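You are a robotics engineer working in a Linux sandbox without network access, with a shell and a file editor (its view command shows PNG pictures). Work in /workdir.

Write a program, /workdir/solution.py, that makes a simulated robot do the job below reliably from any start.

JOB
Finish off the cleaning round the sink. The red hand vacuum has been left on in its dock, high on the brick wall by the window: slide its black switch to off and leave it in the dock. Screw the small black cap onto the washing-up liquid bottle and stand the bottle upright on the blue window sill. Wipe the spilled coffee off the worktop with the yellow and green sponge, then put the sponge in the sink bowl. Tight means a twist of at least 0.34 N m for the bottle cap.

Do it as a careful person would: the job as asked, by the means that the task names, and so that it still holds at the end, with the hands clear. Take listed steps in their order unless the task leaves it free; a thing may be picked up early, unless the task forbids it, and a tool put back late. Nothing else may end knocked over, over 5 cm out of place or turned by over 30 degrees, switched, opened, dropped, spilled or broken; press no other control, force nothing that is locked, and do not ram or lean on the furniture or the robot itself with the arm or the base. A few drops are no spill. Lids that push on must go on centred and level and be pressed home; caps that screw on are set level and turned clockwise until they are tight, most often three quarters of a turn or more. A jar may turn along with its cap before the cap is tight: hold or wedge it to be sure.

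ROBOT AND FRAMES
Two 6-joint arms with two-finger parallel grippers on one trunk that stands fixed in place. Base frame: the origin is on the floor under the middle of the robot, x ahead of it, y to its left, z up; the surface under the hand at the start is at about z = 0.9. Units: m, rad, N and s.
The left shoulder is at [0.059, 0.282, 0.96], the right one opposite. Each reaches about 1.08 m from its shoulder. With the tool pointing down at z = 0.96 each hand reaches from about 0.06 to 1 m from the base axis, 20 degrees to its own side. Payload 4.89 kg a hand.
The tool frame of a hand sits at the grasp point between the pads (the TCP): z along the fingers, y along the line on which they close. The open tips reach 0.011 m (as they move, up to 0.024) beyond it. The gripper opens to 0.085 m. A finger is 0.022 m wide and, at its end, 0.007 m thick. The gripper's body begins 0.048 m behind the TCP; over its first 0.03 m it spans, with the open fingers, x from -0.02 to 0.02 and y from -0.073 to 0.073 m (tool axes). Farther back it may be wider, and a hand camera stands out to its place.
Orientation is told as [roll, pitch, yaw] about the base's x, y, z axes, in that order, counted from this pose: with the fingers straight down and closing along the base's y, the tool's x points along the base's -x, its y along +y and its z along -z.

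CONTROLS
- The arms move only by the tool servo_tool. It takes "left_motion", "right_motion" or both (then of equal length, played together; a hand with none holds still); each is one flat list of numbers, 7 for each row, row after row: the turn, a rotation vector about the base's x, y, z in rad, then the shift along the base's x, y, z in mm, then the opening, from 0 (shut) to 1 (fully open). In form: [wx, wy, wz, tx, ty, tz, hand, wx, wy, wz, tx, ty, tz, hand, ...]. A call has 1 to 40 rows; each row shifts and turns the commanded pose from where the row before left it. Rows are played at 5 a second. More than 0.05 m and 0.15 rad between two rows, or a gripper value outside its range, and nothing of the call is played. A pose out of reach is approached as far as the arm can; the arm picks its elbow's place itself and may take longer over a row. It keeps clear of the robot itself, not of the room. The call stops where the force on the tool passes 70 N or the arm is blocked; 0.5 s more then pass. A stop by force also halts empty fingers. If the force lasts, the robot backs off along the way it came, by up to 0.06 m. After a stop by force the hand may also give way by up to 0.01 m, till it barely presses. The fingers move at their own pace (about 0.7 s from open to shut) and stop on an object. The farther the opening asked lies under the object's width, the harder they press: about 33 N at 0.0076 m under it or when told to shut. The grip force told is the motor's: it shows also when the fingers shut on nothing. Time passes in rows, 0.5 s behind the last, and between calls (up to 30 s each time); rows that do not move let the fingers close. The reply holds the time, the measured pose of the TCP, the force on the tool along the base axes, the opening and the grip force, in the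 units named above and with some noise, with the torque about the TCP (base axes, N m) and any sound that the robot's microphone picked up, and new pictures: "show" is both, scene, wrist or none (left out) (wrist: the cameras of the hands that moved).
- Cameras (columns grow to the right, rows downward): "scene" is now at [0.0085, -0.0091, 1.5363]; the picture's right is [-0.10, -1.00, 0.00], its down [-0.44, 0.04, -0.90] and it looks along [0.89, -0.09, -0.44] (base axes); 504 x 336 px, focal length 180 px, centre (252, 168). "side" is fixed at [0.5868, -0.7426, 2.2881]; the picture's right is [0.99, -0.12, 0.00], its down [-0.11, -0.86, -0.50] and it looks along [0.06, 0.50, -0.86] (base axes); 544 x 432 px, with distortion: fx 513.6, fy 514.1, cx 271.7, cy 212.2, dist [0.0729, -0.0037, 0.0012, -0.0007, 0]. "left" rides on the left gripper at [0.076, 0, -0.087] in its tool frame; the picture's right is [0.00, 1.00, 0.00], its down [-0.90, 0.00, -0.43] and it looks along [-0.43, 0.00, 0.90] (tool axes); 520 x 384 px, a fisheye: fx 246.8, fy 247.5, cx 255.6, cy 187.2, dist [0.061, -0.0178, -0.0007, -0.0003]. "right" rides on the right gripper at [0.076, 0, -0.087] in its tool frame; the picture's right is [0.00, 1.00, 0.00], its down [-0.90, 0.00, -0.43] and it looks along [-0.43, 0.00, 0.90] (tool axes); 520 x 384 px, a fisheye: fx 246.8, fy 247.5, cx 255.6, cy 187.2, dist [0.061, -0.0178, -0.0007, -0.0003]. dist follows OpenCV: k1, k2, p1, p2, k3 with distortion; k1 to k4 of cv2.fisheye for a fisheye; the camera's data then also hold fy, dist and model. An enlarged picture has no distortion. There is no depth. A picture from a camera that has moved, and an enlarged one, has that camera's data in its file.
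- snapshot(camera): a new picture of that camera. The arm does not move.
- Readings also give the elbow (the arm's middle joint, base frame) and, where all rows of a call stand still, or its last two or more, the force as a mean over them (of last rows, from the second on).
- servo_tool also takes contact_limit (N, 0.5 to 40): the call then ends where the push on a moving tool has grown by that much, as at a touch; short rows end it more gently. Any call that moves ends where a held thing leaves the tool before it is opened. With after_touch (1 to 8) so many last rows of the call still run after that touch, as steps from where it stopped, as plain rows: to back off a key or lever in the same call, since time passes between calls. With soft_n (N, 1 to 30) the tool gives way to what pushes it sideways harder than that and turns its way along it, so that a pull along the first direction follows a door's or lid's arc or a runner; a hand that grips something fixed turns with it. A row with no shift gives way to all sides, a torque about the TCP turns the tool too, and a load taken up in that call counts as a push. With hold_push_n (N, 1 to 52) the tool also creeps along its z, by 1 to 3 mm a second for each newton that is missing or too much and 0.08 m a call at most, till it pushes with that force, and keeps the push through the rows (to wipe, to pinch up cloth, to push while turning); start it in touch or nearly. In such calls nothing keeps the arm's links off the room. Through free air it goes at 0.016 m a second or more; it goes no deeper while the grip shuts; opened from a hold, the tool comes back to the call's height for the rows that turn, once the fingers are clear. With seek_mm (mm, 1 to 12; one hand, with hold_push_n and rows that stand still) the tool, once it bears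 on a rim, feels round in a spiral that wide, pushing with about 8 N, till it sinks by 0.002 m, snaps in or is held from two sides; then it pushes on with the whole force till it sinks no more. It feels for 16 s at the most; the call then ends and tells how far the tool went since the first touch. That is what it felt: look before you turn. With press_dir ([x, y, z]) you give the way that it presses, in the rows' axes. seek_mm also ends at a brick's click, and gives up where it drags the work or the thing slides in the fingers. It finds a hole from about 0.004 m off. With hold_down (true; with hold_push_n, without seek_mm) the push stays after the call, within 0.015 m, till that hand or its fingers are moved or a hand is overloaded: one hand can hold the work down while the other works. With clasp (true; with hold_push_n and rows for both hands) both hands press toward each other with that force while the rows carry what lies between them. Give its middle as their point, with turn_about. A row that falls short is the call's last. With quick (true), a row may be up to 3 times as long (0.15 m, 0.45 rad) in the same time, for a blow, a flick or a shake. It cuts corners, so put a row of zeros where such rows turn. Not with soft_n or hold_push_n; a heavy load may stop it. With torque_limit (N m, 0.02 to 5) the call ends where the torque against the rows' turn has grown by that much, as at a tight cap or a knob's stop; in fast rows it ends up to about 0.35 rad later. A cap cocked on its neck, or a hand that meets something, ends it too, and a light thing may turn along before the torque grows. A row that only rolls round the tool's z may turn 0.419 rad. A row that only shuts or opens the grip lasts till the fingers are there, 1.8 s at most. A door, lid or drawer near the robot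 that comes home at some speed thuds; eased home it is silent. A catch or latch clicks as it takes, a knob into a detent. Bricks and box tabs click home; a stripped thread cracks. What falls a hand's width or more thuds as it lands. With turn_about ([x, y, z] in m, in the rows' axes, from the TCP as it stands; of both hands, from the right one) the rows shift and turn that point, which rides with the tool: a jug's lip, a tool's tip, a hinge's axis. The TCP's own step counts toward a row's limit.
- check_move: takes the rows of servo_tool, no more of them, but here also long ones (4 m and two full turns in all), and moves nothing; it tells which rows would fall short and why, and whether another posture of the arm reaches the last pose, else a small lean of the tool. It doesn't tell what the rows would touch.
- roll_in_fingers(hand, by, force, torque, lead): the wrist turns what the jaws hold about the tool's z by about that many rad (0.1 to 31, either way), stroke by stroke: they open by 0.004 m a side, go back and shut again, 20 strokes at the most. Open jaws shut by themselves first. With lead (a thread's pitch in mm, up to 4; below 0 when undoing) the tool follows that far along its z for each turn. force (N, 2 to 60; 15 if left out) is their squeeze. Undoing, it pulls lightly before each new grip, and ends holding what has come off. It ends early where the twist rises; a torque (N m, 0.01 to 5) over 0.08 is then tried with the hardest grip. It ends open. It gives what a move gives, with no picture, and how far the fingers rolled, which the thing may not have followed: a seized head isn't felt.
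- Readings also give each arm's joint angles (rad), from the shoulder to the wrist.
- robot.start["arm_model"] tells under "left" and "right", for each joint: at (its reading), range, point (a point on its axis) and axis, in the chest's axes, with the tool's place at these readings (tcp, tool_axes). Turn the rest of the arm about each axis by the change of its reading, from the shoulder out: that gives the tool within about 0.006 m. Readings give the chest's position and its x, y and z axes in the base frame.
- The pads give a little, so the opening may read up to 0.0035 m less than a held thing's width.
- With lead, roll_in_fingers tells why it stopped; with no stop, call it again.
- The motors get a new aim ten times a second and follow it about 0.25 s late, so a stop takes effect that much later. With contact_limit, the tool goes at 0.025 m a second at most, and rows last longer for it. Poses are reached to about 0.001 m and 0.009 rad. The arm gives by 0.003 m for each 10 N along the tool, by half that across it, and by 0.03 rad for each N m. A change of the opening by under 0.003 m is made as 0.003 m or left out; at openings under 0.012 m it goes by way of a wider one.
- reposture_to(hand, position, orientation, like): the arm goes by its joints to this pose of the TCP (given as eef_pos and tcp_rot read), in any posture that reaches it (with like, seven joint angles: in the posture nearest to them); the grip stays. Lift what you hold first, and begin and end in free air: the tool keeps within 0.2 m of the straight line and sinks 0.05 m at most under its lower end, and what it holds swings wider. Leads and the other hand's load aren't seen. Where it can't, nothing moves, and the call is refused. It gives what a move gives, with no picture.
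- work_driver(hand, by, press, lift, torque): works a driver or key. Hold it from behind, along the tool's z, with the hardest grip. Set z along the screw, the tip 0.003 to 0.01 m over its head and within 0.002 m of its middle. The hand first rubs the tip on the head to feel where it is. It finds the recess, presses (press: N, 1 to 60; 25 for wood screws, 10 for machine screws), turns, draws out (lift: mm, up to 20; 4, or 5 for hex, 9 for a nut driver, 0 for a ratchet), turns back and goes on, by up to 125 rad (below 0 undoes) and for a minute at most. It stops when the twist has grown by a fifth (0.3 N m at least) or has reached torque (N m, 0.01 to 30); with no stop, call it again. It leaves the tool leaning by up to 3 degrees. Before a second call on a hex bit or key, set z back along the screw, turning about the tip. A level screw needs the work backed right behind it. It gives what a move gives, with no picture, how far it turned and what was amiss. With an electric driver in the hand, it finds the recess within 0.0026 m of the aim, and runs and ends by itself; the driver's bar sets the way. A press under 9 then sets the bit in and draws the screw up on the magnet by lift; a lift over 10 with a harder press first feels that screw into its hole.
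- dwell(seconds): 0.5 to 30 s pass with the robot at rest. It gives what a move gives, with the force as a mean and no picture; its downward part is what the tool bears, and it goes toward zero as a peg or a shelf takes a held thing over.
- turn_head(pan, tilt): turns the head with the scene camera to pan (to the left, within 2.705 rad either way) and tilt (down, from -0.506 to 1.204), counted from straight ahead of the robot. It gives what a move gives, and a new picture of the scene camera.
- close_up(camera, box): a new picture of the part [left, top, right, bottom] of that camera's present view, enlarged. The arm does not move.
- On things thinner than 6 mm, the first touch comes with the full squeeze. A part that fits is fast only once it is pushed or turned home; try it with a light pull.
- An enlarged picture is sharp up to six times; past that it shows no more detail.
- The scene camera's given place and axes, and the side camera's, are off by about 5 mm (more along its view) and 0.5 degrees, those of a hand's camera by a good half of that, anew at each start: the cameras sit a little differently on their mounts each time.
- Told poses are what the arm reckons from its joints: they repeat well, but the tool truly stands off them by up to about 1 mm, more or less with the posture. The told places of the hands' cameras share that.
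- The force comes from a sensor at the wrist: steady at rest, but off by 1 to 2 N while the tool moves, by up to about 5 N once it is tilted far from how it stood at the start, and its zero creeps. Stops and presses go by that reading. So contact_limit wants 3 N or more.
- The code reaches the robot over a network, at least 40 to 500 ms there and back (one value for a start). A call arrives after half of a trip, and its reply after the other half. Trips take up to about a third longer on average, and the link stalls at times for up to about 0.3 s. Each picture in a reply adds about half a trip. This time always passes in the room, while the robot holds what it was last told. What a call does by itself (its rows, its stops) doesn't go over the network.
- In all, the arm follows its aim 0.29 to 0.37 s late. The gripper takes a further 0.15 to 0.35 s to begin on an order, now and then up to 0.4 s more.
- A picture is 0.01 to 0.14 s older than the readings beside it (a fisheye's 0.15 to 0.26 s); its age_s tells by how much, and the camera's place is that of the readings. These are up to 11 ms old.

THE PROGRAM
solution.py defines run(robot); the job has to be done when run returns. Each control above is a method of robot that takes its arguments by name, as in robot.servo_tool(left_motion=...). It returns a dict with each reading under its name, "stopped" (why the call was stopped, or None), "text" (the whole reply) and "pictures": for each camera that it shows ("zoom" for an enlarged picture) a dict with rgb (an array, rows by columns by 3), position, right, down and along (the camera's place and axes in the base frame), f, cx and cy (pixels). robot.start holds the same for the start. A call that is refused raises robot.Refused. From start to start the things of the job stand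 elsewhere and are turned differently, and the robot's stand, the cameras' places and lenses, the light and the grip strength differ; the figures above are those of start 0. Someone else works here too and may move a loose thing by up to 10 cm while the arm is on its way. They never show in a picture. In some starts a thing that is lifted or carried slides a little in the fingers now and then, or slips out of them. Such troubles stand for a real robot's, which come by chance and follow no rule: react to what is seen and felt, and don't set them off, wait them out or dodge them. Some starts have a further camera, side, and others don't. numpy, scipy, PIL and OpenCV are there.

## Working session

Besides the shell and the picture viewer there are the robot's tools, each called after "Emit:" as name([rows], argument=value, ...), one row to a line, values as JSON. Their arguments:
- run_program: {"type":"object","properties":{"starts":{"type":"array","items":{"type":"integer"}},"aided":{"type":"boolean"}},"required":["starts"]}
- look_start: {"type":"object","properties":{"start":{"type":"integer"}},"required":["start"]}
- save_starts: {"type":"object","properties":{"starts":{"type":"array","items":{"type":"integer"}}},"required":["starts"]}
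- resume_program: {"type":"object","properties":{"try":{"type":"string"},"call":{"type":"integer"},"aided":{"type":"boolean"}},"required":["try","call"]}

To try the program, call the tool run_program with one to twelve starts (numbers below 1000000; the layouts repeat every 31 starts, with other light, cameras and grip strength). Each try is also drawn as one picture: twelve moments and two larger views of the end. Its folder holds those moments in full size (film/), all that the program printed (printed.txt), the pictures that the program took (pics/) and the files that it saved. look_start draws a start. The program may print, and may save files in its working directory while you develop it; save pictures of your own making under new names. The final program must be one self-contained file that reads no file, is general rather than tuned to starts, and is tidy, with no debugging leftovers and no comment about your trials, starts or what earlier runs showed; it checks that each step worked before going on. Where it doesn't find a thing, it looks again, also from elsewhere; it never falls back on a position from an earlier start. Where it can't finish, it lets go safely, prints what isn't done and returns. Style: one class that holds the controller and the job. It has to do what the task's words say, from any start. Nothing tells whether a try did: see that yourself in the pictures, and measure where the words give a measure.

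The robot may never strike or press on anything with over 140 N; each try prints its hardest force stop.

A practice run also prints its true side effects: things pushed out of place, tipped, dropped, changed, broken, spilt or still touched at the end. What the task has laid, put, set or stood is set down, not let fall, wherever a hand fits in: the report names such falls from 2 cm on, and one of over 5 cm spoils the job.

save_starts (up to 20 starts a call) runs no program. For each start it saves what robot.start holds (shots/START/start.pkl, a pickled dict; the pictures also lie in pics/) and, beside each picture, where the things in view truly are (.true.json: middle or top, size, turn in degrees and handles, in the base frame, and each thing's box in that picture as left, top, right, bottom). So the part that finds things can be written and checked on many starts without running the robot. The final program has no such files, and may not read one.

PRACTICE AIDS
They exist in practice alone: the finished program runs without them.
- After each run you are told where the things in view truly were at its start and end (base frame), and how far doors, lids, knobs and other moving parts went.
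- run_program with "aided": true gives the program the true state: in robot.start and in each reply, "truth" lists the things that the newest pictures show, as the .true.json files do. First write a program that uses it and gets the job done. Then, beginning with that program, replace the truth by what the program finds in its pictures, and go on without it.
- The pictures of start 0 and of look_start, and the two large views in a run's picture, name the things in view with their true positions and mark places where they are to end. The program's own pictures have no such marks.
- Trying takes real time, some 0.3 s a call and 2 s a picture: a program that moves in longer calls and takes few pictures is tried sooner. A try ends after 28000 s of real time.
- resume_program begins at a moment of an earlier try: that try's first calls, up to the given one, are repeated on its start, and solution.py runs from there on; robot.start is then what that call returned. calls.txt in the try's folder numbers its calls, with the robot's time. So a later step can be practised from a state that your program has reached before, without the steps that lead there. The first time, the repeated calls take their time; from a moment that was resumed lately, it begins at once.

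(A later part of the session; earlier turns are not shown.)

Emit:
run_program(starts=[18303,125,133,2047], aided=false)

```text
start 18303: the program ran to its end; ended at 352 s after 173 calls; force stops 0; side effects: none; picture: runs/031_start18303/film.png
truly, at the start (base frame, m): vacuum switch middle [0.809, -0.442, 1.683], slid to 0.009 (shut 0.0, open 0.009); washing-up liquid bottle middle [0.735, 0.172, 0.985], turned 58.0 degrees; window sill top [0.974, 0.05, 0.93], turned -90.0 degrees; sponge middle [0.719, -0.403, 0.916]; sink bowl top [0.631, -0.121, 0.74], turned -90.0 degrees; bottle cap middle [0.53, 0.34, 0.907], turned -90.0 degrees; roll of freezer bags middle [0.743, 0.553, 1.255], turned -90.0 degrees; tap spout middle [0.762, 0.033, 1.148], turned to 0.0 degrees (shut -15.0, open 95.0); waste knob middle [0.468, 0.079, 0.908], turned to -0.0 degrees (shut 0.0, open 70.0); roll of bin bags middle [0.743, 0.602, 1.257], turned -90.0 degrees; ice cube bag box middle [0.742, 0.602, 1.295], turned 0.0 degrees; washing soda box middle [0.685, 0.684, 1.298], turned -90.0 degrees; tap lever middle [0.784, -0.007, 1.012], turned to 0.0 degrees (shut 0.0, open 30.0); soap pump middle [0.896, 0.496, 1.134], slid to -0.0 (shut 0.0, open 0.013)
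truly, at the end (base frame, m): vacuum switch middle [0.81, -0.442, 1.674], slid to 0.0001 (shut 0.0, open 0.009); washing-up liquid bottle middle [0.973, 0.27, 1.018], turned 6.0 degrees; window sill top [0.974, 0.05, 0.93], turned -90.0 degrees; sponge middle [0.607, -0.166, 0.756]; sink bowl top [0.631, -0.121, 0.74], turned -90.0 degrees; tap spout middle [0.762, 0.033, 1.148], turned to 0.0 degrees (shut -15.0, open 95.0); roll of freezer bags middle [0.743, 0.553, 1.255], turned -90.0 degrees; roll of bin bags middle [0.743, 0.602, 1.257], turned -90.0 degrees; ice cube bag box middle [0.742, 0.602, 1.295], turned 0.0 degrees; waste knob middle [0.468, 0.079, 0.908], turned to -0.0 degrees (shut 0.0, open 70.0); tap lever middle [0.784, -0.007, 1.012], turned to 0.0 degrees (shut 0.0, open 30.0); soap pump middle [0.896, 0.496, 1.134], slid to -0.0 (shut 0.0, open 0.013); washing soda box middle [0.685, 0.684, 1.298], turned -90.0 degrees; bottle cap middle [0.973, 0.27, 1.1], turned 128.0 degrees; capsule lid middle [0.727, -0.682, 1.113], turned to -0.0 degrees (shut 0.0, open 95.0)
truly, parts that move: vacuum switch slides from 0 (shut) to 9 (open) mm: 9 at the start, 0.1 to 9 on the way, 0.1 at the end; tap spout turns from -15 (shut) to 95 (open) degrees: 0 at the start, 0 to 0 on the way, 0 at the end; waste knob turns from 0 (shut) to 70 (open) degrees: -0 at the start, -0 to -0 on the way, -0 at the end; tap lever turns from 0 (shut) to 30 (open) degrees: 0 at the start, 0 to 0 on the way, 0 at the end; soap pump slides from 0 (shut) to 13 (open) mm: -0 at the start, -0 to -0 on the way, -0 at the end; capsule lid turns from 0 (shut) to 95 (open) degrees: -0 at the start, -0 to -0 on the way, -0 at the end; tap temperature collar turns from -30 (shut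) to 45 (open) degrees: -0 at the start, -0 to -0 on the way, -0 at the end; right stop valve turns from 0 (shut) to 360 (open) degrees: 360 at the start, 360 to 360 on the way, 360 at the end
#171 t=352 END

start 125: the program ran to its end; ended at 321 s after 172 calls; force stops 0; side effects: none; picture: runs/031_start125/film.png
truly, at the start (base frame, m): vacuum switch middle [0.809, -0.442, 1.683], slid to 0.009 (shut 0.0, open 0.009); washing-up liquid bottle middle [0.692, 0.383, 0.985], turned 104.0 degrees; window sill top [0.974, 0.05, 0.93], turned -90.0 degrees; sponge middle [0.666, -0.391, 0.917]; sink bowl top [0.631, -0.121, 0.74], turned -90.0 degrees; roll of sandwich bags middle [0.718, 0.518, 1.242], turned -90.0 degrees; bottle cap middle [0.53, 0.34, 0.907], turned -90.0 degrees; roll of freezer bags middle [0.743, 0.553, 1.255], turned -90.0 degrees; tap spout middle [0.762, 0.033, 1.148], turned to 0.0 degrees (shut -15.0, open 95.0); waste knob middle [0.468, 0.079, 0.908], turned to -0.0 degrees (shut 0.0, open 70.0); roll of bin bags middle [0.743, 0.602, 1.257], turned -90.0 degrees; ice cube bag box middle [0.742, 0.602, 1.295], turned 0.0 degrees; washing soda box middle [0.685, 0.684, 1.298], turned -90.0 degrees; tap lever middle [0.784, -0.007, 1.012], turned to 0.0 degrees (shut 0.0, open 30.0); soap pump middle [0.896, 0.496, 1.134], slid to -0.0 (shut 0.0, open 0.013)
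truly, at the end (base frame, m): vacuum switch middle [0.807, -0.442, 1.674], slid to 0.0001 (shut 0.0, open 0.009); washing-up liquid bottle middle [0.976, 0.266, 1.018], turned 4.0 degrees; window sill top [0.974, 0.05, 0.93], turned -90.0 degrees; sponge middle [0.608, -0.167, 0.756]; sink bowl top [0.631, -0.121, 0.74], turned -90.0 degrees; tap spout middle [0.762, 0.033, 1.148], turned to 0.0 degrees (shut -15.0, open 95.0); roll of freezer bags middle [0.743, 0.553, 1.255], turned -90.0 degrees; roll of bin bags middle [0.743, 0.602, 1.257], turned -90.0 degrees; ice cube bag box middle [0.742, 0.602, 1.295], turned 0.0 degrees; waste knob middle [0.468, 0.079, 0.908], turned to -0.0 degrees (shut 0.0, open 70.0); soap pump middle [0.896, 0.496, 1.134], slid to -0.0 (shut 0.0, open 0.013); tap lever middle [0.784, -0.007, 1.012], turned to 0.0 degrees (shut 0.0, open 30.0); washing soda box middle [0.685, 0.684, 1.298], turned -90.0 degrees; bottle cap middle [0.976, 0.266, 1.1], turned 97.0 degrees; tap temperature collar middle [0.784, 0.01, 0.963], turned to -0.0 degrees (shut -30.0, open 45.0)
truly, parts that move: vacuum switch slides from 0 (shut) to 9 (open) mm: 9 at the start, 0.1 to 9 on the way, 0.1 at the end; tap spout turns from -15 (shut) to 95 (open) degrees: 0 at the start, 0 to 0 on the way, 0 at the end; waste knob turns from 0 (shut) to 70 (open) degrees: -0 at the start, -0 to -0 on the way, -0 at the end; tap lever turns from 0 (shut) to 30 (open) degrees: 0 at the start, 0 to 0 on the way, 0 at the end; soap pump slides from 0 (shut) to 13 (open) mm: -0 at the start, -0 to -0 on the way, -0 at the end; tap temperature collar turns from -30 (shut) to 45 (open) degrees: -0 at the start, -0 to -0 on the way, -0 at the end; right stop valve turns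 from 0 (shut) to 360 (open) degrees: 360 at the start, 360 to 360 on the way, 360 at the end; left stop valve turns from 0 (shut) to 360 (open) degrees: 360 at the start, 360 to 360 on the way, 360 at the end
#167 t=321 END

start 133: the program ran to its end; ended at 340 s after 175 calls; force stops 0; side effects: none; picture: runs/031_start133/film.png
truly, at the start (base frame, m): vacuum switch middle [0.809, -0.442, 1.683], slid to 0.009 (shut 0.0, open 0.009); washing-up liquid bottle middle [0.502, 0.283, 0.985], turned 18.0 degrees; window sill top [0.974, 0.05, 0.93], turned -90.0 degrees; sponge middle [0.634, -0.499, 0.916]; sink bowl top [0.631, -0.121, 0.74], turned -90.0 degrees; roll of sandwich bags middle [0.718, 0.518, 1.242], turned -90.0 degrees; bottle cap middle [0.53, 0.34, 0.907], turned -90.0 degrees; roll of freezer bags middle [0.743, 0.553, 1.255], turned -90.0 degrees; tap spout middle [0.762, 0.033, 1.148], turned to 0.0 degrees (shut -15.0, open 95.0); waste knob middle [0.468, 0.079, 0.908], turned to -0.0 degrees (shut 0.0, open 70.0); roll of bin bags middle [0.743, 0.602, 1.257], turned -90.0 degrees; ice cube bag box middle [0.742, 0.602, 1.295], turned 0.0 degrees; washing soda box middle [0.685, 0.684, 1.298], turned -90.0 degrees; tap lever middle [0.784, -0.007, 1.012], turned to 0.0 degrees (shut 0.0, open 30.0); soap pump middle [0.896, 0.496, 1.134], slid to -0.0 (shut 0.0, open 0.013)
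truly, at the end (base frame, m): vacuum switch middle [0.809, -0.441, 1.674], slid to -0.0 (shut 0.0, open 0.009); washing-up liquid bottle middle [0.977, 0.256, 1.018], turned -3.0 degrees; window sill top [0.974, 0.05, 0.93], turned -90.0 degrees; sponge middle [0.606, -0.174, 0.756]; sink bowl top [0.631, -0.121, 0.74], turned -90.0 degrees; roll of sandwich bags middle [0.718, 0.518, 1.242], turned -90.0 degrees; tap spout middle [0.762, 0.033, 1.148], turned to 0.0 degrees (shut -15.0, open 95.0); roll of freezer bags middle [0.743, 0.553, 1.255], turned -90.0 degrees; roll of bin bags middle [0.743, 0.602, 1.257], turned -90.0 degrees; ice cube bag box middle [0.742, 0.602, 1.295], turned 0.0 degrees; waste knob middle [0.468, 0.079, 0.908], turned to -0.0 degrees (shut 0.0, open 70.0); tap lever middle [0.784, -0.007, 1.012], turned to 0.0 degrees (shut 0.0, open 30.0); soap pump middle [0.896, 0.496, 1.134], slid to -0.0 (shut 0.0, open 0.013); tap temperature collar middle [0.784, 0.01, 0.963], turned to -0.0 degrees (shut -30.0, open 45.0); capsule lid middle [0.727, -0.682, 1.113], turned to -0.0 degrees (shut 0.0, open 95.0); bottle cap middle [0.977, 0.256, 1.1], turned 97.0 degrees
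truly, parts that move: vacuum switch slides from 0 (shut) to 9 (open) mm: 9 at the start, -0 to 9 on the way, -0 at the end; tap spout turns from -15 (shut) to 95 (open) degrees: 0 at the start, 0 to 0 on the way, 0 at the end; waste knob turns from 0 (shut) to 70 (open) degrees: -0 at the start, -0 to -0 on the way, -0 at the end; tap lever turns from 0 (shut) to 30 (open) degrees: 0 at the start, 0 to 0 on the way, 0 at the end; soap pump slides from 0 (shut) to 13 (open) mm: -0 at the start, -0 to -0 on the way, -0 at the end; tap temperature collar turns from -30 (shut) to 45 (open) degrees: -0 at the start, -0 to -0 on the way, -0 at the end; capsule lid turns from 0 (shut) to 95 (open) degrees: -0 at the start, -0 to -0 on the way, -0 at the end; right stop valve turns from 0 (shut) to 360 (open) degrees: 360 at the start, 360 to 360 on the way, 360 at the end
#173 t=340 END

start 2047: the program ran to its end; ended at 375 s after 173 calls; force stops 0; side effects: none; picture: runs/031_start2047/film.png
truly, at the start (base frame, m): vacuum switch middle [0.809, -0.442, 1.683], slid to 0.009 (shut 0.0, open 0.009); washing-up liquid bottle middle [0.692, 0.383, 0.985], turned 104.0 degrees; window sill top [0.974, 0.05, 0.93], turned -90.0 degrees; sponge middle [0.666, -0.391, 0.917]; sink bowl top [0.631, -0.121, 0.74], turned -90.0 degrees; roll of sandwich bags middle [0.718, 0.518, 1.242], turned -90.0 degrees; bottle cap middle [0.53, 0.34, 0.907], turned -90.0 degrees; roll of freezer bags middle [0.743, 0.553, 1.255], turned -90.0 degrees; tap spout middle [0.762, 0.033, 1.148], turned to 0.0 degrees (shut -15.0, open 95.0); waste knob middle [0.468, 0.079, 0.908], turned to -0.0 degrees (shut 0.0, open 70.0); roll of bin bags middle [0.743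, 0.602, 1.257], turned -90.0 degrees; ice cube bag box middle [0.742, 0.602, 1.295], turned 0.0 degrees; washing soda box middle [0.685, 0.684, 1.298], turned -90.0 degrees; tap lever middle [0.784, -0.007, 1.012], turned to 0.0 degrees (shut 0.0, open 30.0); soap pump middle [0.896, 0.496, 1.134], slid to -0.0 (shut 0.0, open 0.013)
truly, at the end (base frame, m): vacuum switch middle [0.811, -0.442, 1.674], slid to 0.0001 (shut 0.0, open 0.009); washing-up liquid bottle middle [0.974, 0.261, 1.018], turned 3.0 degrees; window sill top [0.974, 0.05, 0.93], turned -90.0 degrees; sponge middle [0.605, -0.169, 0.756]; sink bowl top [0.631, -0.121, 0.74], turned -90.0 degrees; roll of sandwich bags middle [0.718, 0.518, 1.242], turned -90.0 degrees; tap spout middle [0.762, 0.033, 1.148], turned to 0.0 degrees (shut -15.0, open 95.0); roll of freezer bags middle [0.743, 0.553, 1.255], turned -90.0 degrees; roll of bin bags middle [0.743, 0.602, 1.257], turned -90.0 degrees; ice cube bag box middle [0.742, 0.602, 1.295], turned 0.0 degrees; waste knob middle [0.468, 0.079, 0.908], turned to -0.0 degrees (shut 0.0, open 70.0); tap lever middle [0.784, -0.007, 1.012], turned to 0.0 degrees (shut 0.0, open 30.0); soap pump middle [0.896, 0.496, 1.134], slid to -0.0 (shut 0.0, open 0.013); washing soda box middle [0.685, 0.684, 1.298], turned -90.0 degrees; bottle cap middle [0.974, 0.261, 1.1], turned 101.0 degrees; tap temperature collar middle [0.784, 0.01, 0.963], turned to -0.0 degrees (shut -30.0, open 45.0)
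truly, parts that move: vacuum switch slides from 0 (shut) to 9 (open) mm: 9 at the start, 0.1 to 9 on the way, 0.1 at the end; tap spout turns from -15 (shut) to 95 (open) degrees: 0 at the start, 0 to 0 on the way, 0 at the end; waste knob turns from 0 (shut) to 70 (open) degrees: -0 at the start, -0 to -0 on the way, -0 at the end; tap lever turns from 0 (shut) to 30 (open) degrees: 0 at the start, 0 to 0 on the way, 0 at the end; soap pump slides from 0 (shut) to 13 (open) mm: -0 at the start, -0 to -0 on the way, -0 at the end; tap temperature collar turns from -30 (shut) to 45 (open) degrees: -0 at the start, -0 to -0 on the way, -0 at the end; right stop valve turns from 0 (shut) to 360 (open) degrees: 360 at the start, 360 to 360 on the way, 360 at the end; left stop valve turns from 0 (shut) to 360 (open) degrees: 360 at the start, 360 to 360 on the way, 360 at the end
#169 t=375 END
```

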